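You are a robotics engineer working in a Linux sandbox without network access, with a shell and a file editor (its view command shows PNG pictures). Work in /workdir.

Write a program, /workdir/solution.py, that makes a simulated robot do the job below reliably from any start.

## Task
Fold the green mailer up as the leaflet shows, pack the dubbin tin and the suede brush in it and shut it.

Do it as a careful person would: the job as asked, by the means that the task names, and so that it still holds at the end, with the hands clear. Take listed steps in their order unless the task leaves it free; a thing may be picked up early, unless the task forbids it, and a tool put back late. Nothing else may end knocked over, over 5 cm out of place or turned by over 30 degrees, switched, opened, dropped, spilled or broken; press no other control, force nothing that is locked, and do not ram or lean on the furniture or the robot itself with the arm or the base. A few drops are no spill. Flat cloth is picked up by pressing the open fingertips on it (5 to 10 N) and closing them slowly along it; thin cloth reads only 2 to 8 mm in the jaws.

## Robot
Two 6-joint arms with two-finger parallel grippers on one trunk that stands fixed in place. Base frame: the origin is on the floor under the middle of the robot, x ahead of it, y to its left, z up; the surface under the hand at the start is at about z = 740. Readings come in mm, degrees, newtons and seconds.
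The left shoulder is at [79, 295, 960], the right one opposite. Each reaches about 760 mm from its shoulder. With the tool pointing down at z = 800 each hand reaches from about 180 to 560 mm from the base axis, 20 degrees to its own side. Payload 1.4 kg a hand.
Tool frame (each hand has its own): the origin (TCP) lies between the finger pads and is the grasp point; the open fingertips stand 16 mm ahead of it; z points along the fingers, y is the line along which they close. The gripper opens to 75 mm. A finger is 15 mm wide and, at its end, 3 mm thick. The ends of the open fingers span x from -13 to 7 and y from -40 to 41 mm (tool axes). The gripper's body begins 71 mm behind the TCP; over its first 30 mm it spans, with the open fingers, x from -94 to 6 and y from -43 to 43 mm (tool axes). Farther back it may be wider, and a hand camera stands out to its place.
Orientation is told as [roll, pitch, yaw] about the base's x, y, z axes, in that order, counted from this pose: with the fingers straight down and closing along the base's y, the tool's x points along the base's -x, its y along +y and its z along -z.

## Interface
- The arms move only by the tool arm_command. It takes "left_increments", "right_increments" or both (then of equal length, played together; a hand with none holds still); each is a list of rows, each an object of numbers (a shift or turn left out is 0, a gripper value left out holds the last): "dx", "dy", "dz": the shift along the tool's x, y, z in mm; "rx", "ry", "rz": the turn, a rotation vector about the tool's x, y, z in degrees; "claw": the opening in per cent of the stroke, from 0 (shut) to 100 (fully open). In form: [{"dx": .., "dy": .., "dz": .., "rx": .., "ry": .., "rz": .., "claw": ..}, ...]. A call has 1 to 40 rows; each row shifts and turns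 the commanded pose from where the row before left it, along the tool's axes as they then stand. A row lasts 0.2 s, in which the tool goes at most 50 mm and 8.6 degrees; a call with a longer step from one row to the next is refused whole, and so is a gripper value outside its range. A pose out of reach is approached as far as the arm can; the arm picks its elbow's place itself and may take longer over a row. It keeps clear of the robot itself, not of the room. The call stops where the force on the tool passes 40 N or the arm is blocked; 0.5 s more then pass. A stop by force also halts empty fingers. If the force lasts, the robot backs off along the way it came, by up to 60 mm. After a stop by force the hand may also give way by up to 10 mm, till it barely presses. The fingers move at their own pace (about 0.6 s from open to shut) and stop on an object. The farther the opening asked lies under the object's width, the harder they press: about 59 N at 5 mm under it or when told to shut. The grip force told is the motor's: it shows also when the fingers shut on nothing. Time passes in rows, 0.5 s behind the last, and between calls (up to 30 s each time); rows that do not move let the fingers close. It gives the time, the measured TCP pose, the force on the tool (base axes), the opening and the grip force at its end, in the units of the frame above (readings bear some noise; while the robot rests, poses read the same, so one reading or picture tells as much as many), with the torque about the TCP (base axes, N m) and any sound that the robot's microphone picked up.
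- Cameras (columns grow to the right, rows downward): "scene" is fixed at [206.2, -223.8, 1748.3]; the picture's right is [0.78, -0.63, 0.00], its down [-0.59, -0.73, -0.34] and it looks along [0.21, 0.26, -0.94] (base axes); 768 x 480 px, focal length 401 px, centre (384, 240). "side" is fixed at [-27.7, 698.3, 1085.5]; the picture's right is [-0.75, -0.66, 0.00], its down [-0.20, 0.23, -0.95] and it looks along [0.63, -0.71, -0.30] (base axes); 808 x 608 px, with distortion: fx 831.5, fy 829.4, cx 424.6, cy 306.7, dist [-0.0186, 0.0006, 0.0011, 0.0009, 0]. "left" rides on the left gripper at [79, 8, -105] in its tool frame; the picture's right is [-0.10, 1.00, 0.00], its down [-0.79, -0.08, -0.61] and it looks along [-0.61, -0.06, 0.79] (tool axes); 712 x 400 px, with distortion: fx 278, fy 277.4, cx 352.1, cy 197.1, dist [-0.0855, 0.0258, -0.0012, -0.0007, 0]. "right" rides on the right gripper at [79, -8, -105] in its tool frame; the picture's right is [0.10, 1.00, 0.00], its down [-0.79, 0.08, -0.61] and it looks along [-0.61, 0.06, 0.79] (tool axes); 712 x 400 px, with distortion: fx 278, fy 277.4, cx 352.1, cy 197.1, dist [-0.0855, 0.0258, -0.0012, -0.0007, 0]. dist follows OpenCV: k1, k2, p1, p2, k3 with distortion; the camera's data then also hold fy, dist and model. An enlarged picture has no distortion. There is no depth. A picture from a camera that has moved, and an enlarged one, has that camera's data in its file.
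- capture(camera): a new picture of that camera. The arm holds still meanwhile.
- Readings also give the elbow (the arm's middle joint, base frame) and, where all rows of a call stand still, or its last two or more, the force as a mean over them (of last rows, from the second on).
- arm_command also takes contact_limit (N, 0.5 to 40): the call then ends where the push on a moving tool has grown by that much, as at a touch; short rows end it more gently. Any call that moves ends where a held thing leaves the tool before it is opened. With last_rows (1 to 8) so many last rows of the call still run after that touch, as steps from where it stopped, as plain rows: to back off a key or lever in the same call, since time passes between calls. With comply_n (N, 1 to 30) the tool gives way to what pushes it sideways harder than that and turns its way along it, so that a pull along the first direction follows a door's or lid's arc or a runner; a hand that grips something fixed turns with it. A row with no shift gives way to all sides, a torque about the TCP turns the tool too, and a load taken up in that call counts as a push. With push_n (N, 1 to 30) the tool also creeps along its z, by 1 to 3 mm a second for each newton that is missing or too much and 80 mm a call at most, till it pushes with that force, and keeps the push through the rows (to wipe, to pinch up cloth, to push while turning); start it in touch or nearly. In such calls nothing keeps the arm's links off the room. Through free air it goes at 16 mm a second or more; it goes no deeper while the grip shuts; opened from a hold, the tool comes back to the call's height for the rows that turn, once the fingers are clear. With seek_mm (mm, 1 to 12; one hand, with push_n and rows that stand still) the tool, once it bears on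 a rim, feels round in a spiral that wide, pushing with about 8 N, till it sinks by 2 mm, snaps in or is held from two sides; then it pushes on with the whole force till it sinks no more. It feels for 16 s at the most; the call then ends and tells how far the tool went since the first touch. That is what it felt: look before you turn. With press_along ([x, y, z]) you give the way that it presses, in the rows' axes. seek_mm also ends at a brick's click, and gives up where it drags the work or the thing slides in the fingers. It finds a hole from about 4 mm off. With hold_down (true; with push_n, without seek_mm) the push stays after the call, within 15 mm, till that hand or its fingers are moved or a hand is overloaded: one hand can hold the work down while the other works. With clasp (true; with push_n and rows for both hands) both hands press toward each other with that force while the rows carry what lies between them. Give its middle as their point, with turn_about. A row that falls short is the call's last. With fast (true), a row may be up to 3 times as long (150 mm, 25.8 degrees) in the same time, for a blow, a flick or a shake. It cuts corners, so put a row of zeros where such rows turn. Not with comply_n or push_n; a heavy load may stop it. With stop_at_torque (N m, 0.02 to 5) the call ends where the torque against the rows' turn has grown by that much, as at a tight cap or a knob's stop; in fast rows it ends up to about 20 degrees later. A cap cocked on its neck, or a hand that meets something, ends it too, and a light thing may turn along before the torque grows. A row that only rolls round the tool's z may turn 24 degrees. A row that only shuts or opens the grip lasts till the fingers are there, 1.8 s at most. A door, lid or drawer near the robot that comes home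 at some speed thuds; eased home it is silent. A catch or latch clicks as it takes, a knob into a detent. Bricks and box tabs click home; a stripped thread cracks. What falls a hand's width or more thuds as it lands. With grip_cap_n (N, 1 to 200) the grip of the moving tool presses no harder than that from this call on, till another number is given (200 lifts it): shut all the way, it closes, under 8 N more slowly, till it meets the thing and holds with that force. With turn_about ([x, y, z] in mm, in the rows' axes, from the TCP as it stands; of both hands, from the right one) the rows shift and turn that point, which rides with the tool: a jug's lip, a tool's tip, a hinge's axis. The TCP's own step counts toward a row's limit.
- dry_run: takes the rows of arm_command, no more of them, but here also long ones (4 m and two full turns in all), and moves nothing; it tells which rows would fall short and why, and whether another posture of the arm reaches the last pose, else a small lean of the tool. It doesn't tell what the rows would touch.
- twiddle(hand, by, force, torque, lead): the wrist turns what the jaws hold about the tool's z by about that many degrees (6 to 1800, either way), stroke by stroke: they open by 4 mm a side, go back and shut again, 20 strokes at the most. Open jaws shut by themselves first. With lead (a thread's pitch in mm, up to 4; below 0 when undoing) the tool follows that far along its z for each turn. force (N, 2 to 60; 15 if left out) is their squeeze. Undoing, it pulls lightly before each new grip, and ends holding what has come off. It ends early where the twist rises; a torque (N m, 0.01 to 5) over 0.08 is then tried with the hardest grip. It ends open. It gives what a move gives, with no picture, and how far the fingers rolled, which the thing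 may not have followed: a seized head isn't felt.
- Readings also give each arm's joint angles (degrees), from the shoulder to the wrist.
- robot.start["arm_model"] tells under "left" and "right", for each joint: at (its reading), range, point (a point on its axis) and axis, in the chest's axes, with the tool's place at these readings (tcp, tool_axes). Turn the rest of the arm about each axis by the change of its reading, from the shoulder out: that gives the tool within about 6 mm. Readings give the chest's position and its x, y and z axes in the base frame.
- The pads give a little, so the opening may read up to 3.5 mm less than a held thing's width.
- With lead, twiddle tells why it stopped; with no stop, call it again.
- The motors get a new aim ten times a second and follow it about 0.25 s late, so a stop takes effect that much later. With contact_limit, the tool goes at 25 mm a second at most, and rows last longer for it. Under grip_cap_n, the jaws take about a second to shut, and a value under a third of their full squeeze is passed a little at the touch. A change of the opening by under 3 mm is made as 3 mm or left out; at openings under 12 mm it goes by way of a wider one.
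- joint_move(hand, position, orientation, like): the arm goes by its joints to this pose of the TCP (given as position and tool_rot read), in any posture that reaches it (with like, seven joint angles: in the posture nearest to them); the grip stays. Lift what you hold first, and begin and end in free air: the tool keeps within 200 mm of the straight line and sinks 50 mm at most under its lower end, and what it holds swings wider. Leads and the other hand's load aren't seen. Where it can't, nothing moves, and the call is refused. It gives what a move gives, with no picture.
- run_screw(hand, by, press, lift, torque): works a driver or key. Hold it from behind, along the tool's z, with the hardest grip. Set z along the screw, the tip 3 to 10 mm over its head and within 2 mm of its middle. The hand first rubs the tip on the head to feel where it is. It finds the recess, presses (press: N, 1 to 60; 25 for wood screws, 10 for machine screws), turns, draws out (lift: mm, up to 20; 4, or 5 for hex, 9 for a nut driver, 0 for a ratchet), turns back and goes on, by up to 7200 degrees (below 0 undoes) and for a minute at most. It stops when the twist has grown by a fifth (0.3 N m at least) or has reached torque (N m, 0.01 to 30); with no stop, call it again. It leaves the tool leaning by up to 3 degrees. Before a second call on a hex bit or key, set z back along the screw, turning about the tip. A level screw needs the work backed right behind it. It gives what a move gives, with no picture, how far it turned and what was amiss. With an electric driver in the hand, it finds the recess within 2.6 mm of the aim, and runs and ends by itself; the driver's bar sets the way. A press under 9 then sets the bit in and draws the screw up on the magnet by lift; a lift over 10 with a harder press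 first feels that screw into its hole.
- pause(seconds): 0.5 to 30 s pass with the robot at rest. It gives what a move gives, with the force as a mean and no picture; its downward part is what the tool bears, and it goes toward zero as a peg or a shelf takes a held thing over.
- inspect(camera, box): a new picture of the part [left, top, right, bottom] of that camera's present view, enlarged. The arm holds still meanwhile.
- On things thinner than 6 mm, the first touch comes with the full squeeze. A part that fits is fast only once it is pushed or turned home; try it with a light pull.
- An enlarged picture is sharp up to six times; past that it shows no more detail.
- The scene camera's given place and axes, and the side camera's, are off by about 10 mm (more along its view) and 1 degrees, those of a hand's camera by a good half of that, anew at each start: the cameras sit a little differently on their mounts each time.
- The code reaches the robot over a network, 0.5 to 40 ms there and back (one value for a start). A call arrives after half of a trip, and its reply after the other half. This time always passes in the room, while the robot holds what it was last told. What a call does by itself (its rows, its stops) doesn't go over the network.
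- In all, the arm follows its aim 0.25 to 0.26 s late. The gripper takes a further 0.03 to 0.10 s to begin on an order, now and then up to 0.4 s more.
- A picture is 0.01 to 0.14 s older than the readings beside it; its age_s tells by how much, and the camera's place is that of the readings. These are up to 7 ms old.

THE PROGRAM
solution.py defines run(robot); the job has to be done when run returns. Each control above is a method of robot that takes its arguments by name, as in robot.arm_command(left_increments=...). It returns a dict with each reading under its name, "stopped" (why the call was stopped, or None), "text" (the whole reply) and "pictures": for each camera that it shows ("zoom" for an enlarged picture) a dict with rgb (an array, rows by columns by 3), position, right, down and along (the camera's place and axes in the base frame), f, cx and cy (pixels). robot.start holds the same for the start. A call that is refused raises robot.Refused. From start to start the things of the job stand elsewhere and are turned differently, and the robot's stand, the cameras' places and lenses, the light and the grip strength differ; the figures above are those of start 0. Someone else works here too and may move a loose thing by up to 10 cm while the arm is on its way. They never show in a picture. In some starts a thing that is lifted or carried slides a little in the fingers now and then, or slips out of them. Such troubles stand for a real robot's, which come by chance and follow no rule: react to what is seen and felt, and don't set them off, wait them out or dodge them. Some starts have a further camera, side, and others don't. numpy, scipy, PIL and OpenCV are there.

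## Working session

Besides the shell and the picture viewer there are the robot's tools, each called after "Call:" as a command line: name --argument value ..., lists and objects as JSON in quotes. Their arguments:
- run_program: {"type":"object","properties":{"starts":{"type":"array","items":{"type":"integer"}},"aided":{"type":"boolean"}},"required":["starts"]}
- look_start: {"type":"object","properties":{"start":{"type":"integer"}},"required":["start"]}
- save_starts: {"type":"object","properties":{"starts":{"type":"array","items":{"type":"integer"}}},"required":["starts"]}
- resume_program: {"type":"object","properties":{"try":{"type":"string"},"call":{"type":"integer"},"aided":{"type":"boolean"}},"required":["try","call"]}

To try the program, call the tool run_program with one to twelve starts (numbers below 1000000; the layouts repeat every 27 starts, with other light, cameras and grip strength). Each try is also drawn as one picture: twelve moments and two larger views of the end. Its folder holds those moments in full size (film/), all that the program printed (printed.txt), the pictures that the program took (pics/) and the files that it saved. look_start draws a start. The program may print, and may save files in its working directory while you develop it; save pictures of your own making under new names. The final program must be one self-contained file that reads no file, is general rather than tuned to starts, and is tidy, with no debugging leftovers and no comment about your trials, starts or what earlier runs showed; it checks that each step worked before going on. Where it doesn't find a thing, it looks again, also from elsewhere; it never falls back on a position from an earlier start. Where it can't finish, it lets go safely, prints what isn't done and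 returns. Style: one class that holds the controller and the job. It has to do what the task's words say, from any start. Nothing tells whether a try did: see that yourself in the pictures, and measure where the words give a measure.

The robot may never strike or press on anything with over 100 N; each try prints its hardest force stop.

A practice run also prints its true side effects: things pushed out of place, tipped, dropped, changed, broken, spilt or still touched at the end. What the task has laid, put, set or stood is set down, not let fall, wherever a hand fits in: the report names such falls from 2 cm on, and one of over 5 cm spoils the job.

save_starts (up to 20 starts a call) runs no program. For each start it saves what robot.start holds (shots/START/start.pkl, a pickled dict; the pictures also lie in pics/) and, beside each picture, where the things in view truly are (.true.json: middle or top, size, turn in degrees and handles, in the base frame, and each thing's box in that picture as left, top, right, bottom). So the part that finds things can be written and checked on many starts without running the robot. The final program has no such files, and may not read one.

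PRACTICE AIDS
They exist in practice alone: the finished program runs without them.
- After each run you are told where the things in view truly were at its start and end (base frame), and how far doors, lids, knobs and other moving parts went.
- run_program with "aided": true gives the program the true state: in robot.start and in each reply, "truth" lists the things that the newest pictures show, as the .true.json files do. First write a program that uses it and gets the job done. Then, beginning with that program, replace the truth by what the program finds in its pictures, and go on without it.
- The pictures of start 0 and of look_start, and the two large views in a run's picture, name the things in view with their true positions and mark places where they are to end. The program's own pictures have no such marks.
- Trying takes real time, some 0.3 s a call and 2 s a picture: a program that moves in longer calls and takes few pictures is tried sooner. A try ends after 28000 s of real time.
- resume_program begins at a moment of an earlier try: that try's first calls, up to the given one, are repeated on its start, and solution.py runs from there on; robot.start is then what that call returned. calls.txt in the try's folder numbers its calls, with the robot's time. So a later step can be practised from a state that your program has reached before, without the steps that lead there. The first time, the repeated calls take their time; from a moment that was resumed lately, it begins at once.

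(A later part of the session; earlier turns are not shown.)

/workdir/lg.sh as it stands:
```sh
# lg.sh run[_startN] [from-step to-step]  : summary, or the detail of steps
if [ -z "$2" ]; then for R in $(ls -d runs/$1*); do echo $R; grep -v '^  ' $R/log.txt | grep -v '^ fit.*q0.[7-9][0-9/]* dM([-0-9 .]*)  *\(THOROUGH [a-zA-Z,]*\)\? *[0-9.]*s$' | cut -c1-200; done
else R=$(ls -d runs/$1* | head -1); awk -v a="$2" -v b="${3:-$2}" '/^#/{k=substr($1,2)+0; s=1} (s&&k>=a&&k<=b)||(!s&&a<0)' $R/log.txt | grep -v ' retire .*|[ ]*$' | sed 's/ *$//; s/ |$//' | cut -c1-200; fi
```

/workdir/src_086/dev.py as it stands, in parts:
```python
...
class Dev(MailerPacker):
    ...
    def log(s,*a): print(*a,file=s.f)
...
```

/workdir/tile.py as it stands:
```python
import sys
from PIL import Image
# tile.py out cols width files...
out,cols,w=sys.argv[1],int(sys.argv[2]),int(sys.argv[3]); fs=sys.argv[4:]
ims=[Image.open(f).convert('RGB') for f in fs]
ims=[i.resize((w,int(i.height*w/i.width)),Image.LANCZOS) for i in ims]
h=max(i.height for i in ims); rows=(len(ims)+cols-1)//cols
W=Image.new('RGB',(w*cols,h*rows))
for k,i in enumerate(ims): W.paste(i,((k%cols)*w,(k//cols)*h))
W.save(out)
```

```bash
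cd /workdir; for a in "3 16" "4 11" "5 20" "11 17"; do set -- $a; sh lg.sh 088_start$1 $2 | sed -e 's/ l[fb]e=[89][0-9]//g; s/ r[fb]e=[89][0-9]//g' | grep -v 'hold_base' | cut -c1-140 | head -27; done
```

```text
#16 t791.1 [F=88 B=83 lid=-3 tk=-6 ro=51 rt=48 ri=13 M=464,1,-97] -> roll the right wall in
  fit50 left q0.94/116 dM(1 -0 0.6) [-2.2 -1.   0.7 -3.5 -1.7  1.1]   0.1s
  [817] r fly (149 -18 122) e(1 3 -2) F(-1 0 1) o48 H21
  fit51 right q0.87/137 dM(1 -0 1.4) [-3.1 -2.4  4.  -8.1  5.5 -5.5]   0.1s
  [820] r fly (186 -7 39) e(-1 0 -1) F(0 0 2) o48 H21
  [822] r press (118 -10 38) e(0 3 0) F(1 -1 2) o48 H20 | B=81 ro=75 rt=54
  [824] r press (89 -10 39) e(-2 3 -1) F(5 -3 3) o48 H21 | ro=91 ri=14
  [825] r press (90 -7 35) e(4 0 -4) F(2 -4 3) o44 H21 | rt=71 ri=22
  [826] r press (92 -4 29) e(4 -3 -3) F(1 0 3) o40 H22 | B=83 ro=90 rt=83 ri=40 M=465,1,-97
  [827] r press (90 -3 21) e(6 -4 -5) F(2 -1 2) o36 H20 | B=84 ro=89 rt=90 ri=52
  [828] r press (90 -3 13) e(5 -4 -4) F(2 -1 2) o33 H21 | ro=88 rt=92 ri=58
  [829] r  (83 -4 14) e(0 0 0) F(1 -2 1) o9 H4 | ro=90 rt=69 ri=111 M=465,2,-97 stopped in row 3 (left hand): the force
!! roll the right wall in: the right hand was stopped
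  [832] r retire (400 -74 217) e(0 0 0) F(1 0 0) o0 H3 | F=87 B=81 lid=-2 lbe=64 lo=5 lt=1 li=1 M=440,-46,-102 stopped in row 9 (right hand)
  [833] r retire (400 -74 217) e(0 0 0) F(2 1 0) o0 H1 |  stopped in row 1 (right hand): the held
  [836] r retire (309 -401 218) e(1 1 -3) F(-1 1 -1) o0 H1 | ri=62
  [843] l retire (308 402 218) e(2 -2 -3) F(-2 0 0) o0 | ro=52 rt=40
 fit52 scene q0.86/346 dM(2 -1 0.9)  OFF rfe:96/89 lbe:81/64  2.0s
 fit53 scene q0.96/328 dM(2 -1 0.9)  OFF rfe:96/89 THOROUGH lbe,B 1.0s
#11 t606.2 [F=85 B=85 lid=-4 tk=-4 ro=50 rt=54 ri=11 M=444,58,-90] -> roll the right wall in
  fit40 left q0.92/141 dM(-1 -4 0.5) [ 1.6  3.1 -4.6  6.6 -7.5  6. ]   0.1s
  [630] r fly (150 -19 120) e(0 4 0) F(0 1 0) o48 H19
  fit41 right q0.87/122 dM(-1 -4 -0.0) [ 1.   1.3 -2.7 -0.7 -4.8  2.7]   0.1s
  [634] r fly (188 -6 37) e(-3 -1 1) F(1 0 2) o48 H21
  [636] r press (118 -11 37) e(0 4 1) F(1 -2 0) o48 H21 | ro=70 rt=64 ri=12
  [637] r press (89 -9 39) e(-2 2 -1) F(2 -3 1) o48 H20 | ro=86 rt=62
  [638] r press (88 -6 36) e(6 -1 -5) F(1 -1 2) o44 H21 | ro=90 rt=78 ri=14
  [639] r press (87 -3 31) e(9 -4 -5) F(0 -1 3) o40 H21 | rt=93 ri=21
  [640] r press (87 -2 21) e(9 -5 -5) F(1 -2 2) o36 H21 | rt=96 ri=41
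  [642] r press (88 -3 12) e(7 -4 -3) F(1 -1 2) o33 H21 | F=86 B=86 rt=97 ri=52
  [643] r  (82 -3 14) e(0 0 0) F(-2 1 4) o9 H8 | rt=68 ri=112 M=445,57,-91 stopped in row 5 (left hand): the force
!! roll the right wall in: the right hand was stopped
  [646] r retire (389 -28 218) e(0 0 0) F(2 2 1) o0 H2 | F=85 B=82 lbe=53 lo=3 lt=5 li=1 M=417,9,-94 stopped in row 8 (right hand): the held
  [649] r retire (309 -403 219) e(1 3 -4) F(-2 1 -2) o0 H1 | ri=60
  [652] l retire (422 144 215) e(-8 0 3) F(0 -1 -1) o0 | lbe=68 M=418,10,-94
  [656] l retire (309 403 217) e(1 -3 -2) F(-2 0 -1) o0 | ro=51 rt=44
 fit42 scene q0.86/326 dM(-1 -3 0.7)  OFF lbe:85/68  1.8s
 fit43 scene q0.92/321 dM(-1 -3 0.7)   THOROUGH B,lbe 0.9s
#20 t898.8 [F=88 B=88 tk=-4 lo=49 lt=55 li=13 ro=90 rt=81 ri=98 M=438,-11,-91] -> roll the left wall in
  fit62 right q0.90/113 dM(-1 0 -0.3) [-0.3 -0.9 -0.1  1.5  3.8 -1.1] OFF rfe:97/89  0.1s
  [918] l fly (149 -17 121) e(1 2 -1) F(0 0 1) o48 H20
  fit63 left q0.77/112 dM(-1 -3 0.2) [ 0.7  0.8 -1.3  2.   5.   3. ] OFF rfe:96/89  0.2s
  [922] l fly (188 -9 38) e(-3 2 0) F(1 0 1) o48 H20
  [924] l press (120 -12 37) e(-2 5 1) F(2 -2 2) o48 H20 | lo=69 lt=64
  [925] l press (91 -10 35) e(-4 3 3) F(4 -3 3) o48 H20 | lo=90 lt=58
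  [927] l press (92 -8 33) e(2 1 -2) F(2 -3 2) o44 H21 | lt=78 li=16
  [928] l press (92 -5 29) e(4 -2 -3) F(1 -2 3) o40 H21 | lt=96 li=20
  [929] l press (93 -3 20) e(3 -4 -4) F(1 -2 3) o36 H20 | lt=100 li=38
  [930] l press (93 -3 12) e(2 -4 -3) F(1 -1 3) o33 H20 | lt=99 li=49
  [931] l  (87 -3 13) e(0 0 0) F(2 -1 1) o9 H4 | lt=72 li=108 M=439,-11,-91 stopped in row 4 (right hand): the force
!! roll the left wall in: the left hand was stopped
  [934] l retire (389 73 218) e(0 0 0) F(2 -1 0) o4 H2 | lid=-4 lt=25 li=70 rt=82 ri=97 rw=0 M=413,31,-91,t21 stopped in row 8 (left hand): 
  [937] l retire (309 399 216) e(1 1 -1) F(-2 0 -2) o0 H1 | lo=52 M=413,32,-91,t21
  [940] r retire (416 -94 217) e(-6 0 1) F(0 0 -1) o1 | lid=-3 tk=-5 li=69 M=413,17,-94
  [943] r retire (311 -401 218) e(-1 1 -3) F(-2 1 -1) o1 | lo=51
 fit64 scene q0.91/263 dM(-1 -1 0.2)  OFF rfe:97/89 lo:40/51 lsum:73/94  1.8s
#17 t788.9 [F=87 B=83 tk=-7 ro=51 rt=50 ri=7 M=454,70,-83] -> roll the right wall in
  fit53 left q0.92/138 dM(0 -10 0.5) [ 0.7  2.7 -1.3 -3.2 -4.2  7.8] OFF ro:43/51 rsum:71/57  0.1s
  [813] r fly (149 -17 122) e(1 2 -2) F(0 -1 1) o48 H20
  fit54 right q0.87/104 dM(-1 -11 1.3) [ 0.9 -4.  -3.1 -6.4  0.4 -5.8]   0.2s
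  [816] r fly (187 -7 39) e(-2 0 -1) F(0 0 1) o48 H20
  [819] r press (119 -10 39) e(-1 3 -1) F(2 -1 1) o48 H19 | B=82 ro=75 rt=56
  [820] r press (89 -9 39) e(-2 2 -1) F(2 -2 3) o48 H20 | ro=90 rt=58 ri=8
  [821] r press (89 -6 36) e(5 -1 -5) F(2 -3 2) o44 H21 | ro=91 rt=74 ri=14
  [822] r press (88 -3 32) e(8 -4 -6) F(1 -4 3) o40 H22 | B=83 rt=86 ri=27
  [823] r press (88 -1 21) e(8 -6 -5) F(0 -2 3) o36 H21 | B=84 ro=90 rt=91 ri=46
  [824] r press (89 -2 14) e(6 -5 -5) F(0 -2 3) o32 H21 | B=85 ro=89 rt=94 ri=55
  [825] r  (84 -2 15) e(0 0 0) F(-1 0 2) o9 H5 | ro=90 rt=70 ri=110 M=455,70,-84 stopped in row 5 (left hand): the force
!! roll the right wall in: the right hand was stopped
  [828] l retire (418 146 214) e(-4 0 4) F(0 0 -2) o0 H1 | rt=72 ri=108 M=454,71,-84,t2
  [834] r retire (413 -29 217) e(-5 -3 1) F(0 1 0) o9 | M=404,65,-83,t4
  [836] r retire (303 -400 220) e(7 0 -5) F(-2 1 -1) o9 | M=303,-323,-95,t28 in= brush(2 65 12 4)
 fit55 scene q0.00/336 dM(145 383 8.3)  OFF B:82/85 rbe:81/90 ro:51/90 rsum:62/180  0.5s
 fit56 scene q0.00/336 dM(145 383 8.3)  OFF B:82/85 rbe:81/90 ro:51/90 rsum:62/180 THOROUGH rfe,ri,ro,lid,rbe,F,lbe,B,rt,tk,lfe 1.6s
 fit57 scene q0.00/348 dM(144 383 8.3)  OFF B:82/85 rbe:81/90 ro:51/90 rsum:62/180  1.2s
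 fit58 scene q0.17/348 dM(144 383 8.3)  OFF B:82/85 rbe:81/90 ro:51/90 rsum:62/180 THOROUGH rfe,ri,ro,lid,rbe,F,lbe,B,rt,tk,lfe 1.9s
 fit59 scene q0.00/367 dM(144 383 8.3)  OFF B:82/85 rbe:81/90 ro:51/90 rsum:62/180  1.7s
 fit60 scene q0.00/367 dM(144 383 8.3)  OFF B:82/85 rbe:81/90 ro:51/90 rsum:62/180 THOROUGH rfe,ri,ro,lid,rbe,F,lbe,B,rt,tk,lfe 5.5s
!! Not done: could not roll the right wall in (the mailer cannot be made out); the steps after that are left undone.
END t837 calls 453 wall 933
```

```bash
cd /workdir; grep -h 'stopped in' runs/088_start17/log.txt | grep -v 'touch\|set_down\|seat_tabs' | cut -c1-170|head -5; echo; for s in 3 4 6 17 18 14 2 5 9 0 11; do echo -n "$s: "; grep -A1 ' press (' runs/088_start$s/log.txt | grep -v ' press (' | grep -v '^--' | sed -e 's/ l[fb]e=[89][0-9]//g; s/ r[fb]e=[89][0-9]//g' | cut -c1-120; done; grep -B3 -A1 'raise the right wall: the right' runs/088_start17/log.txt | cut -c1-160; cat runs/088_start4/printed.txt | head
```

```text
  [452] l hold_base.pin. (37 -1 6) e(0 0 0) F(1 -2 3) o0 |  stopped in row 6 (left hand): the force  
  [514] r hold_base.pin. (35 -5 4) e(0 0 0) F(-1 1 5) o0 |  stopped in row 7 (right hand): the force 
  [576] l hold_base.pin. (36 -5 5) e(0 0 0) F(1 -2 1) o0 |  stopped in row 6 (left hand): the force  
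  [626] l hold_base.pin. (37 -4 6) e(0 0 0) F(0 -1 0) o0 |  stopped in row 6 (left hand): the force  
  [686] l hold_base.pin. (36 -3 6) e(0 0 0) F(1 -2 1) o0 | M=441,27,-88 stopped in row 6 (left hand): the force  

3:   [829] r  (83 -4 14) e(0 0 0) F(1 -2 1) o9 H4 | ro=90 rt=69 ri=111 M=465,2,-97 stopped in row 3 (left hand): the force 
!! roll the right wall in: the right hand was stopped
  [1100] r  (84 -6 10) e(1 -1 2) F(-6 6 -1) o9 H22 | F=87 ro=90 rt=72 ri=108 M=459,-11,-94  
  [1282] l  (83 -4 13) e(2 -3 -1) F(3 0 1) o9 H21 | lt=72 li=108  
4:   [643] r  (82 -3 14) e(0 0 0) F(-2 1 4) o9 H8 | rt=68 ri=112 M=445,57,-91 stopped in row 5 (left hand): the force  
!! roll the right wall in: the right hand was stopped
  [929] r  (81 -4 13) e(4 -3 -1) F(1 0 -7) o8 H19 | B=81 ro=90 rt=67 ri=113  
  [1103] l  (82 -1 14) e(3 -6 -2) F(-1 3 2) o9 H22 | lt=74 li=106  
6:   [801] r  (84 -3 14) e(1 -4 -2) F(-1 2 2) o8 H22 | rt=69 ri=111  
  [980] l  (84 -3 15) e(1 -4 -3) F(-2 2 0) o9 H22 | lt=74 li=106  
17:   [822] r  (77 -1 17) e(8 -6 -5) F(0 2 -1) o8 H22 | ro=90 rt=70 ri=110  
  [985] l  (82 -3 13) e(3 -4 -1) F(-2 3 -1) o9 H20 | lo=90 lt=74 li=106  
18:   [704] r  (80 -2 14) e(5 -5 -2) F(-2 3 1) o9 H22 | F=87 ro=90 rt=70 ri=110  
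  [922] l  (86 -2 14) e(-1 -5 -2) F(0 2 1) o9 H21 | lt=73 li=108 M=443,-24,-93  
14:   [714] r  (82 -2 14) e(3 -5 -2) F(-4 2 1) o9 H22 | F=86 rt=71 ri=109  
  [879] l  (83 -1 13) e(2 -6 -1) F(1 1 0) o8 H22 | lo=90 lt=70 li=110 M=434,-46,-91  
2:   [841] r  (81 -3 13) e(4 -4 -1) F(-3 4 -1) o8 H22 | rt=69 ri=111  
  [1013] l  (81 -2 13) e(4 -5 -1) F(0 2 0) o9 H20 | lo=90 lt=74 li=106 M=418,53,-88  
5:   [764] r  (83 -2 15) e(2 -5 -3) F(-1 2 2) o9 H20 | rt=72 ri=109  
  [931] l  (87 -3 13) e(0 0 0) F(2 -1 1) o9 H4 | lt=72 li=108 M=439,-11,-91 stopped in row 4 (right hand): the force 
  [1030] l  (82 -4 11) e(3 -3 1) F(-2 4 -1) o8 H22 | lo=90 lt=63 li=117  
  [1127] l  (81 -2 13) e(4 -5 -1) F(-1 0 0) o9 H21 | lo=90 lt=62 li=118 M=444,-20,-92  
  [1193] l  (84 -6 10) e(1 -1 2) F(-5 6 0) o8 H21 | lo=90 lt=59 li=121  
9:   [1006] r  (80 -2 13) e(5 -5 -1) F(-4 1 0) o10 H22 | ro=90 rt=70 ri=109  
  [1190] l  (78 -2 14) e(7 -5 -2) F(-5 3 0) o9 H20 | lo=90 lt=70 li=110 M=432,-13,-88  
0:   [705] r  (81 -1 16) e(4 -6 -4) F(1 0 1) o9 H19 | F=86 rt=70 ri=110  
  [858] l  (86 -4 13) e(-1 -3 -1) F(-3 3 2) o9 H20 | lo=90 lt=74 li=106  
11:   [825] r  (84 -2 15) e(0 0 0) F(-1 0 2) o9 H5 | ro=90 rt=70 ri=110 M=455,70,-84 stopped in row 5 (left hand): the force
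  [707] r steer (70 -14 52) e(-9 5 -1) F(16 -12 30) o0 H22 | rfe=142 rbe=113 ro=94 rt=81 ri=3  
  [707] r steer (70 -14 51) e(-10 8 0) F(16 -13 32) o0 H21 | B=82 rfe=141 rbe=114 rt=82  
  [708] r steer (70 -13 56) e(0 0 0) F(8 -5 18) o0 H10 | F=84 rfe=136 ro=93 rt=83 ri=2 stopped in row 1 (right hand): the force 
!! raise the right wall: the right hand was stopped
  [710] r retire (394 -73 213) e(-6 -4 4) F(0 0 -2) o0 H9 | rfe=88 rbe=80 ro=52  
```

```bash
cd /workdir; f(){ sh lg.sh 088_start$1 $2 | sed -e 's/ l[fb]e=[89][0-9]//g; s/ r[fb]e=[89][0-9]//g; s/ in= .*//' | grep -v 'hold_base\|retire\| fly (' | cut -c1-130; }; f 3 20 | tail -12; f 4 15 | tail -12; f 17 16 | tail -19
```

```text
#20 t965.2 [F=87 B=85 tk=-6 lo=5 ro=44 rt=47 ri=62 M=457,-16,-94] -> roll the right wall in
  fit63 left q0.88/115 dM(0 -1 0.7) [-1.8 -1.1  0.8 -3.2 -1.9  0.7]   0.1s
  fit64 right q0.83/99 dM(-0 -1 0.9) [-0.4 -2.6  4.5 -6.8  6.1 -7.5]   0.2s
  [993] r press (120 -12 39) e(-2 5 -1) F(6 -4 6) o48 H23 | B=83 ro=50 ri=61
  [994] r press (84 -6 49) e(3 -1 -11) F(7 -5 12) o48 H22 | B=81 rfe=104 ro=91 M=461,-11,-92
  [995] r press (81 -7 47) e(13 0 -16) F(12 -12 28) o44 H20 | F=85 B=80 rfe=161 rbe=122 ro=94 rt=46 ri=58 M=461,-10,-92
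  [996] r press (82 -7 52) e(0 0 0) F(5 -6 16) o40 H7 | rfe=125 rbe=103 ro=92 stopped in row 2 (right hand): the force
!! roll the right wall in: the right hand was stopped
 fit65 scene q0.93/323 dM(1 -1 1.1)    2.0s
  find tin scene c1.62 [585. 237.   0.] true [588.0, 238.0, 750.0] -26.0 0
  find brush scene c1.57 [ 534. -323.    0.] true [531.0, -326.0, 752.0] -1.0 0
#15 t784.8 [F=85 B=79 lid=-5 tk=-4 lo=2 lt=5 ro=43 rt=54 ri=60 M=454,50,-90] -> roll the right wall in
  fit53 left q0.87/129 dM(-0 -4 0.6) [ 1.5  3.1 -4.8  8.  -6.6  6.2]   0.1s
  fit54 right q0.83/78 dM(-2 -2 -0.5) [ 1.1  1.7 -2.6 -0.3 -3.6  1.8]   0.2s
  [816] r press (118 -9 39) e(0 2 -1) F(6 -4 6) o48 H20 | ro=48
  [817] r press (82 2 51) e(5 -9 -13) F(2 -3 10) o48 H23 | ro=86 M=461,59,-87
  [818] r press (76 3 50) e(18 -10 -19) F(7 -9 23) o44 H20 | F=84 rfe=134 rbe=106 ro=93 rt=51 ri=55
  [819] r press (78 3 47) e(18 -10 -21) F(4 -10 27) o40 H21 | rfe=133
  [820] r press (81 5 52) e(0 0 0) F(1 -5 15) o36 H11 | ro=88 stopped in row 2 (right hand): the force
!! roll the right wall in: the right hand was stopped
 fit55 scene q0.89/341 dM(-1 -3 1.0)  OFF ro:56/88  2.1s
  find tin scene c1.74 [401. 349.   0.] true [405.0, 355.0, 750.0] -71.0 0
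  find brush scene c1.78 [ 609. -244.   65.] true [610.0, -246.0, 752.0] 65.0 0
#16 t669.1 [F=85 B=86 tk=-4 rbe=78 rt=11 ri=4 M=440,27,-88] -> raise the right wall
  fit46 left q0.95/119 dM(-1 7 -0.7) [-0.7  0.3  1.3  6.3 -0.4 -1.6]   0.1s
  fit47 right q0.81/73 dM(-3 7 -0.4) [ 0.   3.1  3.7  3.1 -3.4 10.6]   0.2s
  [695] r touch.fly (204 -12 11) e(0 2 1) F(0 -1 2) o0 H20
  [697] r touch (203 -13 2) e(0 0 0) F(-1 0 0) o0 H21 |  stopped in row 6 (right hand): the force
  [702] r  (90 -4 69) e(0 -6 1) F(1 0 -1) o0 H21 | B=82 ro=80 rt=16 ri=6
  [702] r steer (87 -9 71) e(-2 -7 1) F(1 2 -2) o0 H21 | ro=81
  [703] r steer (81 -11 70) e(-3 -6 -1) F(3 -2 1) o0 H21 | ro=87
  [704] r steer (77 -13 64) e(-7 -4 0) F(8 -4 8) o0 H20 | ro=91 rt=19
  [704] r steer (76 -13 63) e(-8 -2 2) F(8 -5 10) o0 H22 | B=81 rfe=108 rbe=100 ro=92 rt=22
  [705] r steer (70 -13 59) e(-8 0 0) F(8 -7 15) o0 H22 | rfe=131 rbe=108 ro=93 rt=66
  [706] r steer (69 -13 58) e(-7 2 0) F(12 -8 17) o0 H22 | rfe=137 rbe=112 rt=80
  [707] r steer (70 -14 52) e(-9 5 -1) F(16 -12 30) o0 H22 | rfe=142 rbe=113 ro=94 rt=81 ri=3
  [707] r steer (70 -14 51) e(-10 8 0) F(16 -13 32) o0 H21 | B=82 rfe=141 rbe=114 rt=82
  [708] r steer (70 -13 56) e(0 0 0) F(8 -5 18) o0 H10 | F=84 rfe=136 ro=93 rt=83 ri=2 stopped in row 1 (right hand): the force
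!! raise the right wall: the right hand was stopped
 fit48 scene q0.92/282 dM(-1 5 -0.5)    2.4s
```

```bash
cd /workdir; cat > tb.py <<'EOF'
import sys,re,glob
run=sys.argv[1]
for f in sorted(glob.glob(f'runs/{run}_start*/log.txt'),key=lambda f:int(re.findall(r'start(\d+)',f)[0])):
    L=[l for l in open(f) if l[0]=='#']; o=[]
    for a,b in zip(L,L[1:]):
        g=a.split('-> ')[1]; d=dict(re.findall(r'(\w+)=(-?\d+)',b)); G=lambda k:d.get(k,'0')
        k=None
        for w,t in (('raise the front','F'),('raise the back','B'),('face the','T'),('ears','e'),('square','sq'),('curl','c'),('raise the right','R'),('roll the right','ro')):
            if w in g: k=t
        if k: o.append(f"{k}:{G('F')}/{G('B')}"+(f"({G('rfe')},{G('rbe')})" if k=='B' else f"({G('rt')},{G('ri')})" if k=='R' else ''))
        if k=='ro': break
    print(re.findall(r'start(\d+)',f)[0],' '.join(o))
EOF
python3 tb.py 088; f(){ sh lg.sh 088_start$1 $2 | sed -e 's/ in= .*//' | grep -v 'hold_base\|retire\| fly (' | cut -c1-110; }; f 6 16 | tail -14; f 6 9 | tail -16
```

```text
0 F:87/24 B:79/87(-12,-12) T:79/88 e:78/78 e:77/79 c:77/79 sq:87/87 R:87/86(53,10) ro:88/88
2 F:86/26 B:81/83(-9,0) T:81/84 e:77/75 e:78/78 c:78/78 sq:86/83 R:86/83(55,16) ro:88/88
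3 F:88/28 B:79/85(-14,-5) T:79/85 e:77/75 e:73/75 e:78/78 c:78/78 sq:88/85 R:88/83(48,13) ro:87/81
4 F:85/25 B:85/87(-8,-12) T:85/88 e:76/74 e:79/80 c:79/80 sq:86/82 R:85/85(54,11) ro:85/82
5 F:87/28 B:80/85(-13,-7) T:80/86 e:76/78 e:77/79 c:77/78 sq:88/86 R:87/85(56,12) ro:88/88
6 F:86/26 B:82/84(-12,-4) T:82/86 e:78/78 e:78/76 c:78/76 sq:87/81 c:87/81 R:86/84(52,12) ro:88/88
9 F:88/34 B:78/68(-15,0) B:78/87(-15,-12) T:78/88 e:79/80 e:73/79 c:73/79 sq:88/88 R:88/86(55,10) R:88/86(55,10) R:88/87(55,10) R:88/87(55,10) R:88/87(55,10) ro:88/88
11 F:87/29 B:87/85(-13,-6) T:86/86 e:87/83 e:74/74 e:82/79 c:82/79 c:82/79 sq:87/85 R:87/83(50,7)
14 F:86/27 B:84/87(-11,-14) T:84/89 e:78/79 e:79/80 c:79/80 sq:87/87 R:87/86(56,14) ro:88/88
17 F:85/29 B:85/86(-8,-8) T:84/87 e:78/66 e:76/78 c:76/78 sq:85/86 R:84/82(44,5) R:84/84(54,25) ro:88/88
18 F:87/29 B:81/85(-14,-6) T:81/86 e:78/79 e:78/78 c:78/78 sq:88/85 R:88/85(54,14) ro:88/88
20 F:88/34 B:80/34(-15,0) B:78/55(-15,0) B:78/68(-15,0) B:78/62(-15,0) B:78/62(-15,0)
  [742] r steer (80 -12 68) e(-2 0 2) F(2 -4 2) o0 H21 | ro=91 rt=22 ri=12 M=449,-10,-89
  [742] r steer (74 -12 63) e(-3 2 3) F(4 -3 6) o0 H19 | rbe=91 rt=40 ri=19
  [743] r steer (70 -12 59) e(-3 3 2) F(5 -5 6) o0 H20 | rfe=98 rbe=93 rt=63
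  [744] r steer (65 -9 54) e(0 2 -1) F(2 -2 6) o0 H22 | F=86 B=82 rfe=99 rbe=95 rt=77 ri=22
  [744] r steer (65 -6 53) e(2 -1 -2) F(2 -1 6) o0 H22 | rfe=98 rt=78
  [745] r steer (64 -4 50) e(6 -6 -6) F(0 -2 6) o0 H21 | rfe=96 rt=82 ri=25
  [746] r steer (65 -4 48) e(8 -10 -7) F(-2 2 4) o0 H20 | B=83 rfe=93 rbe=94 ro=90 rt=86 ri=27
  wait 6 | B=84 rbe=92 ro=89 rt=91 ri=22
  [756] r  (129 -7 98) e(1 -3 2) F(-1 2 -1) o0 H20 | rbe=84 ro=51 rt=52 ri=12
  [757] r  (191 -12 137) e(-1 -8 3) F(0 1 -1) o0 H21
  [759] l free_base.lift (-60 -21 94) e(11 14 19) F(1 0 -1) o0 H1 | M=445,-7,-89
  [761] l free_base (-190 -36 159) e(0 -4 1) F(1 3 0) o0 H1
 fit52 scene q0.86/358 dM(-1 -0 0.1)    2.5s
 fit53 scene q0.82/373 dM(-0 -0 0.1)   THOROUGH ri,ro,rt 1.8s
  fit27 left q0.00/6 dM(-3 0 -0.6) [-0.4 -0.9 -1.3  0.7 -0.7  0.6] OFF F:87/82  0.1s
  [356] l sweep_wall (2 95 17) e(-2 -1 -3) F(0 0 1) o0 H19 | B=30 lid=28
  [357] l sweep_wall.ste (-2 86 18) e(0 0 0) F(0 0 -2) o0 H18 | B=34 lid=31
  [358] l sweep_wall.ste (-2 84 23) e(1 -2 4) F(-3 2 -3) o0 H18 | B=40 lid=28
  [358] l sweep_wall.ste (-2 84 24) e(2 -3 6) F(-2 0 -4) o0 H18 | B=41
  [359] l sweep_wall.ste (-1 78 31) e(3 -4 8) F(-2 3 -3) o0 H18 | B=51 lid=27
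  [360] l sweep_wall.ste (-1 71 36) e(4 -8 10) F(-2 4 -4) o0 H18 | B=62
  [361] l sweep_wall.ste (-1 59 40) e(4 -9 9) F(-2 5 -3) o0 H18 | B=79
  [363] l sweep_wall (2 23 23) e(-2 -8 -7) F(1 12 17) o0 H16 | B=139 lid=-28 tk=-7 lbe=-7 rbe=-7
  [365] r lift (0 -45 64) e(1 1 6) F(-1 -1 -2) o0 H10 | B=136 lid=-26 tk=-8 lbe=-3 rbe=-3 M=416,-21,6
  [367] r  (-1 -179 117) e(1 -1 3) F(0 0 -1) o0 H8 | B=138 lid=-2 lbe=-5 rbe=-5
  [369] l set_wall (1 10 20) e(-1 5 -5) F(2 6 11) o0 H2 | B=142 lbe=-12 rbe=-12 M=416,-22,6
  wait 8 | B=144 lbe=-17 rbe=-17
  [379] l set_wall (-2 121 57) e(2 4 9) F(-3 -1 -1) o0 H2 | B=84 lbe=-4 rbe=-4
  [381] l  (-1 203 72) e(1 -3 -2) F(2 0 0) o0 H2
 fit28 scene q0.96/276 dM(-3 -0 -0.6)    2.6s
```

```bash
cd /workdir; f(){ sh lg.sh 088_start$1 $2 | sed -e 's/ in= .*//' | grep -v 'retire\|find' | cut -c1-140; }; grep -v '^ ' runs/088_start20/log.txt | head -15 | cut -c1-150; f 20 13; f 20 14; f 9 10
```

```text
BEARINGS edge 348.0 end 380.0 hub [448. -14.] desk [445. -14.] berth [448.   0.   0.] mount [-3.8 -4.9  5.5] [12.  -5.6 -1.6] err [-1.1 -1.6  2.8 -0.6
#0 t23.7 [M=483,79,-71] -> set the tin aside
!! set the tin aside: the left hand was stopped
#1 t40.0 [M=483,79,-71] -> set the tin aside
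!! set the tin aside: the left hand does not hold what it should
#2 t59.0 [M=483,79,-71] -> set the tin aside
!! set the tin aside: the left hand does not hold what it should
#3 t78.2 [M=483,79,-71] -> set the brush aside
#4 t99.7 [M=483,79,-71] -> slide the blank to where it can be turned
#5 t126.0 [M=406,-92,-66] -> set the brush aside
#6 t154.2 [M=406,-92,-66] -> turn the blank by up to 90 degrees
#7 t181.4 [M=379,-72,-28] -> slide the blank to where it can be turned
#8 t203.2 [M=431,-132,-25] -> turn the blank by up to 30 degrees
#9 t225.1 [M=458,-102,-8] -> slide the blank between the hands
#10 t248.6 [M=456,-12,-11] -> lift the tuck flap
#13 t423.2 [F=88 B=34 lid=25 tk=-7 lfe=-15 rfe=-15 M=451,-14,-14] -> raise the back wall
  [430] r fly (0 -18 82) e(0 0 -2) F(0 0 2) o0
  fit30 right q0.89/124 dM(1 2 0.6) [ 0.6 -1.   2.1 -6.6  6.7 -1.2] OFF B:30/34 lid:30/25 rfe:2/-15  0.1s
  [432] r pin.touch.fly (0 -18 18) e(0 0 -3) F(-1 0 1) o0
  [434] r pin.touch (1 -17 5) e(0 0 0) F(1 -1 4) o0 | F=83 M=450,-14,-14 stopped in row 7 (right hand): the force
  [436] r pin.bear_down (1 -19 2) e(3 -14 -12) F(-1 -3 16) o0 | F=80
  [440] l fly (1 180 48) e(-1 0 -3) F(3 -1 1) o0 H17
  fit31 left q0.48/45 dM(2 2 0.6) [-0.7 -2.4  1.6 -2.7  2.5  3.8] OFF F:90/80 B:30/34 lid:30/25 rfe:2/-15  0.2s
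  fit32 left q0.50/45 dM(2 2 0.6) [-0.7 -2.4  1.6 -2.7  2.5  3.8] OFF F:90/80 B:30/34 lid:30/25 rfe:2/-15  0.2s
!! raise the back wall: the mailer is not where it was
 fit33 scene q0.95/217 dM(3 3 0.4)  OFF B:30/34 lid:30/25 rfe:3/-15  0.4s
#14 t452.1 [F=80 B=34 lid=25 tk=-7 lfe=-15 rfe=-15 M=449,-16,-14] -> raise the back wall
  [457] r fly (1 -18 81) e(-1 0 -1) F(1 0 1) o0
  fit34 right q0.99/71 dM(3 2 0.5) [ 0.9 -0.8  2.3 -6.6  7.6 -2.2] OFF B:30/34 lid:30/25 rfe:5/-15  0.1s
  [459] r pin.touch.fly (0 -18 17) e(0 0 -2) F(0 0 1) o0
  [461] r pin.touch (2 -18 7) e(0 0 0) F(-1 1 2) o0 |  stopped in row 6 (right hand): the force
  [463] r pin.bear_down (3 -19 4) e(3 -14 -11) F(-1 -4 17) o0 | F=79
  [468] l fly (0 178 48) e(0 2 -3) F(0 -1 1) o0 H17
  fit35 left q0.00/33 dM(3 2 0.5) [-0.7 -2.4  1.6 -2.7  2.5  3.8] OFF F:83/79 B:30/34 lid:30/25 rfe:5/-15  0.2s
  [471] l sweep_wall (3 94 12) e(-3 -1 2) F(-1 0 -1) o0 H17
  [472] l sweep_wall.ste (-1 86 22) e(-3 1 2) F(-4 2 -2) o0 H17 | B=39 lid=26
  [473] l sweep_wall.ste (0 83 26) e(-2 0 3) F(-5 1 -2) o0 H17 | B=42
  [474] l sweep_wall.ste (0 79 30) e(-2 -3 6) F(-4 3 -2) o0 H17 | B=50
  [475] l sweep_wall.ste (0 72 35) e(-2 -7 8) F(0 4 -1) o0 H17 | B=62
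  [476] l sweep_wall.ste (0 70 36) e(-3 -9 10) F(-3 5 -2) o0 H17 | B=65
  [477] l sweep_wall.ste (1 59 39) e(-3 -10 10) F(-4 5 -2) o0 H17 | B=82
  [479] l sweep_wall (5 44 14) e(-5 -29 2) F(3 14 11) o0 H18 | F=78 B=111 lid=19 tk=-6 M=449,-19,-13
  [481] r lift (0 -45 61) e(3 -1 11) F(-3 2 0) o0 H1 | B=60 lid=26 tk=-8 M=429,-76,-16
  [483] r  (-3 -182 119) e(3 2 1) F(-2 0 0) o0 H1 | M=428,-77,-16
  [485] l set_wall (4 8 -3) e(-4 7 19) F(1 8 13) o0 H2 | B=59 M=426,-85,-16
  wait 8
  [495] l set_wall (1 111 34) e(-1 14 31) F(1 -1 -1) o0 H1 | B=55
  [496] l  (-4 205 71) e(4 -5 -1) F(4 -1 1) o0 H1
 fit36 scene q0.71/193 dM(3 4 0.6)  OFF B:71/55 lid:3/26 tk:0/-8 rfe:5/-15 rbe:10/1 lbe:-9/0  2.4s
 fit37 scene q0.92/209 dM(3 4 0.6)   THOROUGH lbe,rw,rfe,lid,B,lo,F,rbe 5.7s
#10 t345.2 [F=88 B=34 lid=27 tk=-8 lfe=-15 rfe=-15 M=404,0,-9] -> raise the back wall
  [352] r fly (0 -20 83) e(0 2 -3) F(0 -1 1) o0
  fit27 right q0.99/107 dM(3 4 -0.3) [ 1.4  0.6 -0.5 -4.8  2.1  1.5] OFF B:29/34 lid:33/27  0.1s
  [354] r pin.touch.fly (0 -19 17) e(0 1 -2) F(0 -1 2) o0
  [356] r pin.touch (1 -19 4) e(0 0 0) F(1 -1 4) o0 | F=82 B=33 lid=26 stopped in row 7 (right hand): the force
  [358] r pin.bear_down (2 -20 1) e(4 -15 -11) F(-3 -2 16) o0 | F=79
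  [362] l fly (2 180 45) e(-2 0 0) F(-1 0 1) o0 H17
  fit28 left q0.69/25 dM(3 6 -0.6) [-0.4 -2.2  3.7 -2.7  6.1  2. ] OFF F:88/79 lid:32/26  0.2s
  [366] l sweep_wall (3 95 12) e(-3 -1 2) F(-2 1 -1) o0 H18
  [367] l sweep_wall.ste (0 86 22) e(-3 0 1) F(-3 2 -1) o0 H18 | B=39
  [367] l sweep_wall.ste (0 83 26) e(-3 -1 3) F(-1 3 -2) o0 H18 | B=45
  [368] l sweep_wall.ste (1 78 31) e(-4 -4 5) F(-3 2 -3) o0 H18 | B=55
  [369] l sweep_wall.ste (1 70 36) e(-5 -6 6) F(-1 3 -1) o0 H17 | B=68
  [370] l sweep_wall.ste (1 60 39) e(-6 -8 6) F(-2 5 -1) o0 H18 | B=82
  [372] l sweep_wall (7 29 21) e(-7 -14 -5) F(1 11 12) o0 H24 | F=78 B=137 lid=-23 lbe=-4 rbe=-4 M=404,-1,-9
  [374] r lift (1 -47 63) e(1 0 7) F(-2 1 -2) o0 H1 | B=80 lid=-1 lbe=-1 rbe=-1 M=398,-58,-10
  [376] r  (-4 -180 120) e(4 0 0) F(-3 0 0) o0 H2 | B=78 M=397,-61,-10
  [378] l set_wall (6 1 -5) e(-6 14 21) F(4 9 14) o0 H3 | B=76 M=395,-70,-11
  wait 8 | M=395,-71,-11
  [388] l set_wall (0 107 32) e(0 18 33) F(-1 0 -2) o0 H2 | B=68
  [390] l  (-2 204 71) e(2 -4 -1) F(0 -1 0) o0 H1
 fit29 scene q0.89/247 dM(2 5 0.2)    2.6s
 fit30 scene q0.89/248 dM(2 5 0.2)   THOROUGH F,rfe 0.9s
```

```bash
cd /workdir; grep -E 'fit[0-9]+ (left|right) q0\.[0-6]' runs/088_start*/log.txt | awk '{split($4,a,"/"); if (a[2]>=25) print}' | sed -e 's/runs.088_start//; s/.log.txt//; s/\[.*\]//' | cut -c1-120; grep -v '^ ' runs/088_start9/log.txt | sed -e 's/ l[fb]e=[89][0-9]//g; s/ r[fb]e=[89][0-9]//g' | sed -n '24,32p;44,60p' | cut -c1-170
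```

```text
0:  fit42 right q0.69/76 dM(-1 5 -0.4)    0.2s
0:  fit77 left q0.65/44 dM(-1 6 -0.2)  OFF B:97/90 lid:-9/1  0.2s
0:  fit81 left q0.62/101 dM(0 7 0.3)  OFF tk:95/58 rw:76/102  0.2s
0:  fit87 left q0.66/155 dM(-0 6 -0.4)  OFF lid:28/33 tk:14/6 rsum:160/179  0.2s
0:  fit94 right q0.58/74 dM(0 6 0.1)  OFF lid:73/38 tk:99/13 rsum:159/179  0.2s
0:  fit99 right q0.53/67 dM(-0 6 0.3)  OFF B:93/90 lid:50/38 tk:91/19 rsum:157/179  0.2s
0:  fit100 right q0.66/70 dM(-1 7 0.4)  OFF B:93/90 lid:50/38 tk:91/19 rsum:159/179  0.2s
11:  fit26 right q0.68/47 dM(-6 -9 0.3)  OFF lid:29/25  0.1s
14:  fit24 left q0.65/129 dM(-4 1 0.7)  OFF B:23/27 lid:29/24 lfe:0/-11  0.2s
14:  fit73 left q0.68/68 dM(-1 -2 -0.1)  OFF  rsum:194/179  0.2s
14:  fit76 left q0.61/80 dM(-1 -1 -0.2)  OFF  rsum:195/179  0.2s
17:  fit36 right q0.23/138 dM(1 4 0.4)    0.3s
17:  fit41 right q0.63/136 dM(-3 9 -1.0)    0.2s
17:  fit65 right q0.32/131 dM(1 7 -0.3)    0.3s
17:  fit72 right q0.39/88 dM(2 7 -0.2)  OFF ro:98/90  0.2s
17:  fit73 right q0.62/121 dM(2 7 0.2)  OFF ro:98/90  0.3s
17:  fit88 right q0.23/76 dM(-0 6 -0.5)  OFF B:95/91 lid:-4/2 rfe:78/90  0.2s
17:  fit89 right q0.25/76 dM(-0 6 -0.5)  OFF B:95/91 lid:-4/2 rfe:78/90  0.2s
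18:  fit16 left q0.69/98 dM(0 2 1.0)  OFF F:17/20 lid:27/23  0.2s
18:  fit38 right q0.69/66 dM(-0 5 0.1)    0.2s
18:  fit63 left q0.68/111 dM(1 4 0.2)  OFF rbe:82/90 lfe:81/90  0.3s
18:  fit70 left q0.68/37 dM(1 3 -0.3)  OFF rbe:82/90  0.3s
18:  fit73 left q0.67/37 dM(0 4 0.0)  OFF rbe:82/90  0.2s
2:  fit17 left q0.62/104 dM(-5 -3 -0.4)    0.2s
2:  fit63 left q0.67/111 dM(-1 -1 0.5)  OFF rbe:82/90  0.3s
20:  fit31 left q0.48/45 dM(2 2 0.6)  OFF F:90/80 B:30/34 lid:30/25 rfe:2/-15  0.2s
20:  fit32 left q0.50/45 dM(2 2 0.6)  OFF F:90/80 B:30/34 lid:30/25 rfe:2/-15  0.2s
20:  fit35 left q0.00/33 dM(3 2 0.5)  OFF F:83/79 B:30/34 lid:30/25 rfe:5/-15  0.2s
20:  fit41 left q0.66/58 dM(2 4 0.6)    0.2s
3:  fit20 right q0.66/117 dM(2 -3 -0.1)  OFF lid:29/26  0.2s
3:  fit48 right q0.66/83 dM(0 -0 0.5)    0.2s
3:  fit54 right q0.39/109 dM(2 -1 0.9)  OFF rfe:96/89  0.3s
3:  fit67 right q0.68/148 dM(2 -1 1.0)    0.3s
3:  fit106 right q0.59/127 dM(0 -3 0.3)  OFF B:96/90 lid:31/38 tk:74/54 rbe:79/90 rw:95/102  0.2s
3:  fit107 right q0.61/126 dM(0 -2 0.3)  OFF B:96/90 lid:30/38 tk:74/54 rbe:79/90 rw:95/102  0.2s
4:  fit17 left q0.68/130 dM(-4 -5 1.0)  OFF lid:29/25  0.2s
4:  fit47 left q0.64/233 dM(-1 -5 0.3)  OFF ro:53/43 rsum:101/114  0.3s
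4:  fit50 right q0.67/149 dM(-2 -2 0.4)    0.3s
4:  fit73 left q0.47/79 dM(-0 -2 0.5)    0.2s
4:  fit77 left q0.24/103 dM(0 -3 0.5)    0.2s
4:  fit90 left q0.57/60 dM(1 -3 0.3)  OFF B:93/90 lid:-4/1 tk:3/-4  0.2s
5:  fit23 right q0.66/80 dM(-2 -0 0.2)  OFF B:23/28 lid:31/24  0.2s
5:  fit26 right q0.61/106 dM(-2 0 0.1)  OFF B:22/28 lid:32/24  0.2s
5:  fit69 left q0.51/123 dM(0 -1 -0.5)  OFF lo:40/51 lsum:71/94  0.2s
5:  fit70 left q0.54/123 dM(0 -1 -0.5)  OFF lo:40/51 lsum:71/94  0.2s
5:  fit74 left q0.52/123 dM(-1 -1 0.0)  OFF lo:40/50 lsum:71/94  0.2s
5:  fit75 left q0.52/123 dM(-1 -1 0.0)  OFF lo:40/50 lsum:71/94  0.2s
5:  fit78 right q0.69/112 dM(0 -0 0.1)    0.3s
6:  fit66 right q0.67/92 dM(-0 0 -0.0)  OFF lfe:98/90  0.2s
6:  fit72 right q0.62/84 dM(1 1 -0.6)  OFF lfe:97/90  0.2s
6:  fit81 right q0.60/78 dM(-1 0 0.6)  OFF lfe:97/90  0.2s
6:  fit86 left q0.69/72 dM(0 -1 -0.2)  OFF B:94/90 lid:-3/4 tk:60/51 lfe:97/90  0.2s
9:  fit14 left q0.50/129 dM(2 2 0.0)    0.2s
9:  fit15 left q0.61/105 dM(2 3 -0.1)    0.2s
9:  fit21 left q0.59/76 dM(3 2 -0.1)  OFF tk:15/1  0.2s
9:  fit22 left q0.64/80 dM(2 2 0.8)  OFF tk:14/1  0.2s
9:  fit24 right q0.63/96 dM(3 3 -0.4)  OFF B:28/34 lid:34/27  0.2s
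9:  fit28 left q0.69/25 dM(3 6 -0.6)  OFF F:88/79 lid:32/26  0.2s
9:  fit55 right q0.50/70 dM(0 5 -0.3)  OFF  rsum:28/65  0.2s
9:  fit56 right q0.50/70 dM(0 5 -0.3)  OFF  rsum:28/65  0.2s
9:  fit59 right q0.52/70 dM(1 6 -0.3)  OFF  rsum:27/65  0.2s
9:  fit60 right q0.53/70 dM(1 6 -0.3)  OFF  rsum:27/65  0.2s
9:  fit63 right q0.51/72 dM(0 5 -0.2)  OFF  rsum:27/65  0.2s
9:  fit64 right q0.53/72 dM(0 5 -0.2)  OFF  rsum:27/65  0.2s
9:  fit67 right q0.53/71 dM(0 6 -0.2)  OFF  rsum:27/65  0.2s
9:  fit68 right q0.54/71 dM(0 6 -0.2)  OFF  rsum:27/65  0.2s
9:  fit81 left q0.57/86 dM(0 5 -0.9)  OFF lo:62/50 lsum:78/63  0.2s
9:  fit82 left q0.60/86 dM(0 5 -0.9)  OFF lo:62/50 lsum:78/63  0.2s
9:  fit85 left q0.62/93 dM(-0 6 -1.4)  OFF lo:61/50 lsum:79/63  0.2s
9:  fit89 left q0.66/99 dM(0 4 -0.6)  OFF lbe:76/89  0.3s
9:  fit109 left q0.54/69 dM(1 5 -0.8)  OFF lid:32/92 lbe:75/90  0.2s
9:  fit110 left q0.54/69 dM(1 5 -0.8)  OFF lid:32/92 lbe:75/90  0.2s
9:  fit112 left q0.53/62 dM(1 5 -0.8)  OFF B:94/91 lid:32/92 lbe:75/90  0.2s
9:  fit113 left q0.52/62 dM(1 5 -0.8)  OFF B:94/91 lid:32/92 lbe:75/90  0.2s
#19 t781.3 [F=88 B=86 tk=-7 lbe=77 ro=51 rt=55 ri=10 M=453,-13,-88] -> raise the right wall
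!! raise the right wall: the mailer is not where it was
#20 t812.5 [F=88 B=86 tk=-7 lbe=77 ro=51 rt=55 ri=10 M=450,-11,-88] -> raise the right wall
#21 t865.3 [F=88 B=87 tk=-7 lbe=77 ro=51 rt=55 ri=10 M=448,-9,-88] -> raise the right wall
#22 t919.7 [F=88 B=87 tk=-7 lbe=77 ro=51 rt=55 ri=10 M=446,-7,-88] -> raise the right wall
#23 t974.0 [F=88 B=87 tk=-7 lbe=77 ro=51 rt=55 ri=10 M=443,-5,-88] -> roll the right wall in
#24 t1028.8 [F=88 B=88 tk=-7 lbe=77 ro=90 rt=81 ri=98 M=443,-6,-88] -> curl the left flap
#25 t1074.6 [F=88 B=88 tk=-7 lbe=77 lt=8 li=12 ro=90 rt=81 ri=98 M=441,-7,-88] -> raise the left wall
#26 t1128.7 [F=88 B=88 tk=-7 lo=50 lt=49 li=14 ro=90 rt=81 ri=98 M=438,-9,-88] -> roll the left wall in
#37 t1583.9 [F=90 B=91 lid=92 tk=88 lo=90 lt=81 li=98 lw=102 ro=90 rt=81 ri=98 rw=102 M=440,-11,3] tin(-25 -8 13 ) brush(32 2 15 -2) -> close the lid
!! close the lid: the mailer is not where it was
#38 t1593.1 [F=90 B=91 lid=92 tk=88 lo=90 lt=81 li=98 lw=102 ro=90 rt=81 ri=98 rw=102 M=440,-11,3] tin(-25 -8 13 ) brush(32 2 15 -2) -> close the lid
#39 t1629.3 [F=89 B=91 lid=92 tk=88 lo=90 lt=81 li=98 lw=102 ro=90 rt=81 ri=98 rw=102 M=442,-20,3] tin(-25 -7 13 ) brush(31 2 15 -2) -> press the lid home
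#40 t1657.2 [F=89 B=91 lid=92 tk=88 lo=90 lt=81 li=98 lw=102 ro=90 rt=81 ri=98 rw=102 M=442,-20,3] tin(-25 -7 13 ) brush(31 2 15 -2) -> None
!! The mailer is folded, packed and shut.
END t1657 calls 969 wall 1872
```

```bash
cd /workdir; grep -E '^#|^ fit' runs/088_start9/log.txt | sed -n '/^#18/,/^#20/p;/^#35/,/^#38/p' | sed -e 's/\[.*\]//' | cut -c1-130; grep -E '^#|^ fit' runs/088_start0/log.txt | sed -n '/^#25/,/^#27/p' | sed -e 's/\[.*\]//' | cut -c1-130; cat refit.py
```

```text
#18 t727.5  -> raise the right wall
 fit53 scene q0.92/338 dM(1 5 -0.4)  OFF  rsum:27/65  1.9s
#19 t781.3  -> raise the right wall
 fit57 scene q0.91/338 dM(1 6 -0.4)  OFF  rsum:27/65  0.2s
#20 t812.5  -> raise the right wall
#35 t1513.4  tin(-24 -7 13 ) brush(32 4 15 -2) -> close the lid
 fit106 scene q0.88/177 dM(1 5 -0.8)  OFF B:94/91 lid:64/68 lbe:76/90  1.3s
#36 t1556.7  tin(-25 -8 13 ) brush(32 2 15 -2) -> press the lid home
 fit108 scene q0.85/166 dM(1 5 -0.8)  OFF lid:32/92 lbe:75/90  0.4s
#37 t1583.9  tin(-25 -8 13 ) brush(32 2 15 -2) -> close the lid
 fit111 scene q0.84/168 dM(1 5 -0.8)  OFF B:94/91 lid:32/92 lbe:75/90  0.1s
#38 t1593.1  tin(-25 -8 13 ) brush(32 2 15 -2) -> close the lid
#25 t1176.8  tin(-33 -11 13 ) brush(27 1 15 -3) -> close the lid
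 fit79 scene q0.81/167 dM(1 6 0.3)  OFF tk:96/58 rw:77/102  1.6s
 fit80 scene q0.80/167 dM(1 6 0.3)  OFF tk:93/58 rw:76/102 THOROUGH lbe,B 1.0s
#26 t1223.1  tin(-34 -11 13 ) brush(27 2 15 -1) -> turn the box to face the robot
 fit82 scene q0.81/179 dM(1 6 0.5)  OFF B:93/90 tk:92/58 rw:78/102  1.2s
 fit83 scene q0.81/178 dM(1 6 0.5)  OFF B:93/90 tk:91/58 rw:78/102 THOROUGH lbe,B 0.9s
#27 t1245.7  tin(-34 -11 13 ) brush(27 2 15 -1) -> turn the box to face the robot
"""load(run,n) -> (packer, view, pkl)"""
import pickle,glob,sys,numpy as np,cv2
src=''.join(open(f).read() for f in sorted(glob.glob('/workdir/src/?_*.py'))); S=type(sys)('S'); exec(compile(src,'S','exec'),S.__dict__)
np.set_printoptions(precision=1,suppress=True,linewidth=200)
class Rb: start=pickle.load(open('/workdir/shots/0/start.pkl','rb'))
def load(run,n):
    D=pickle.load(open(glob.glob(f'/workdir/runs/{run}*/f{n}.pkl')[0],'rb')); m=S.MailerPacker(Rb); m.reply=D['reply']; m.mount=D['mount']; m.state,m.spread=[a.copy() for a in D['before']]
    raw=dict(D['raw']); raw['rgb']=cv2.imdecode(raw['png'],1); return m,m.prepare(raw,D['side']),D
```

```bash
cd /workdir; python3 tile.py v/t.png 3 520 runs/088_start9/o53.jpg runs/088_start9/o108.jpg runs/088_start0/o79.jpg runs/088_start17/o88.jpg runs/088_start17/o36.jpg runs/088_start4/o77.jpg
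```

```text
(no output)
```

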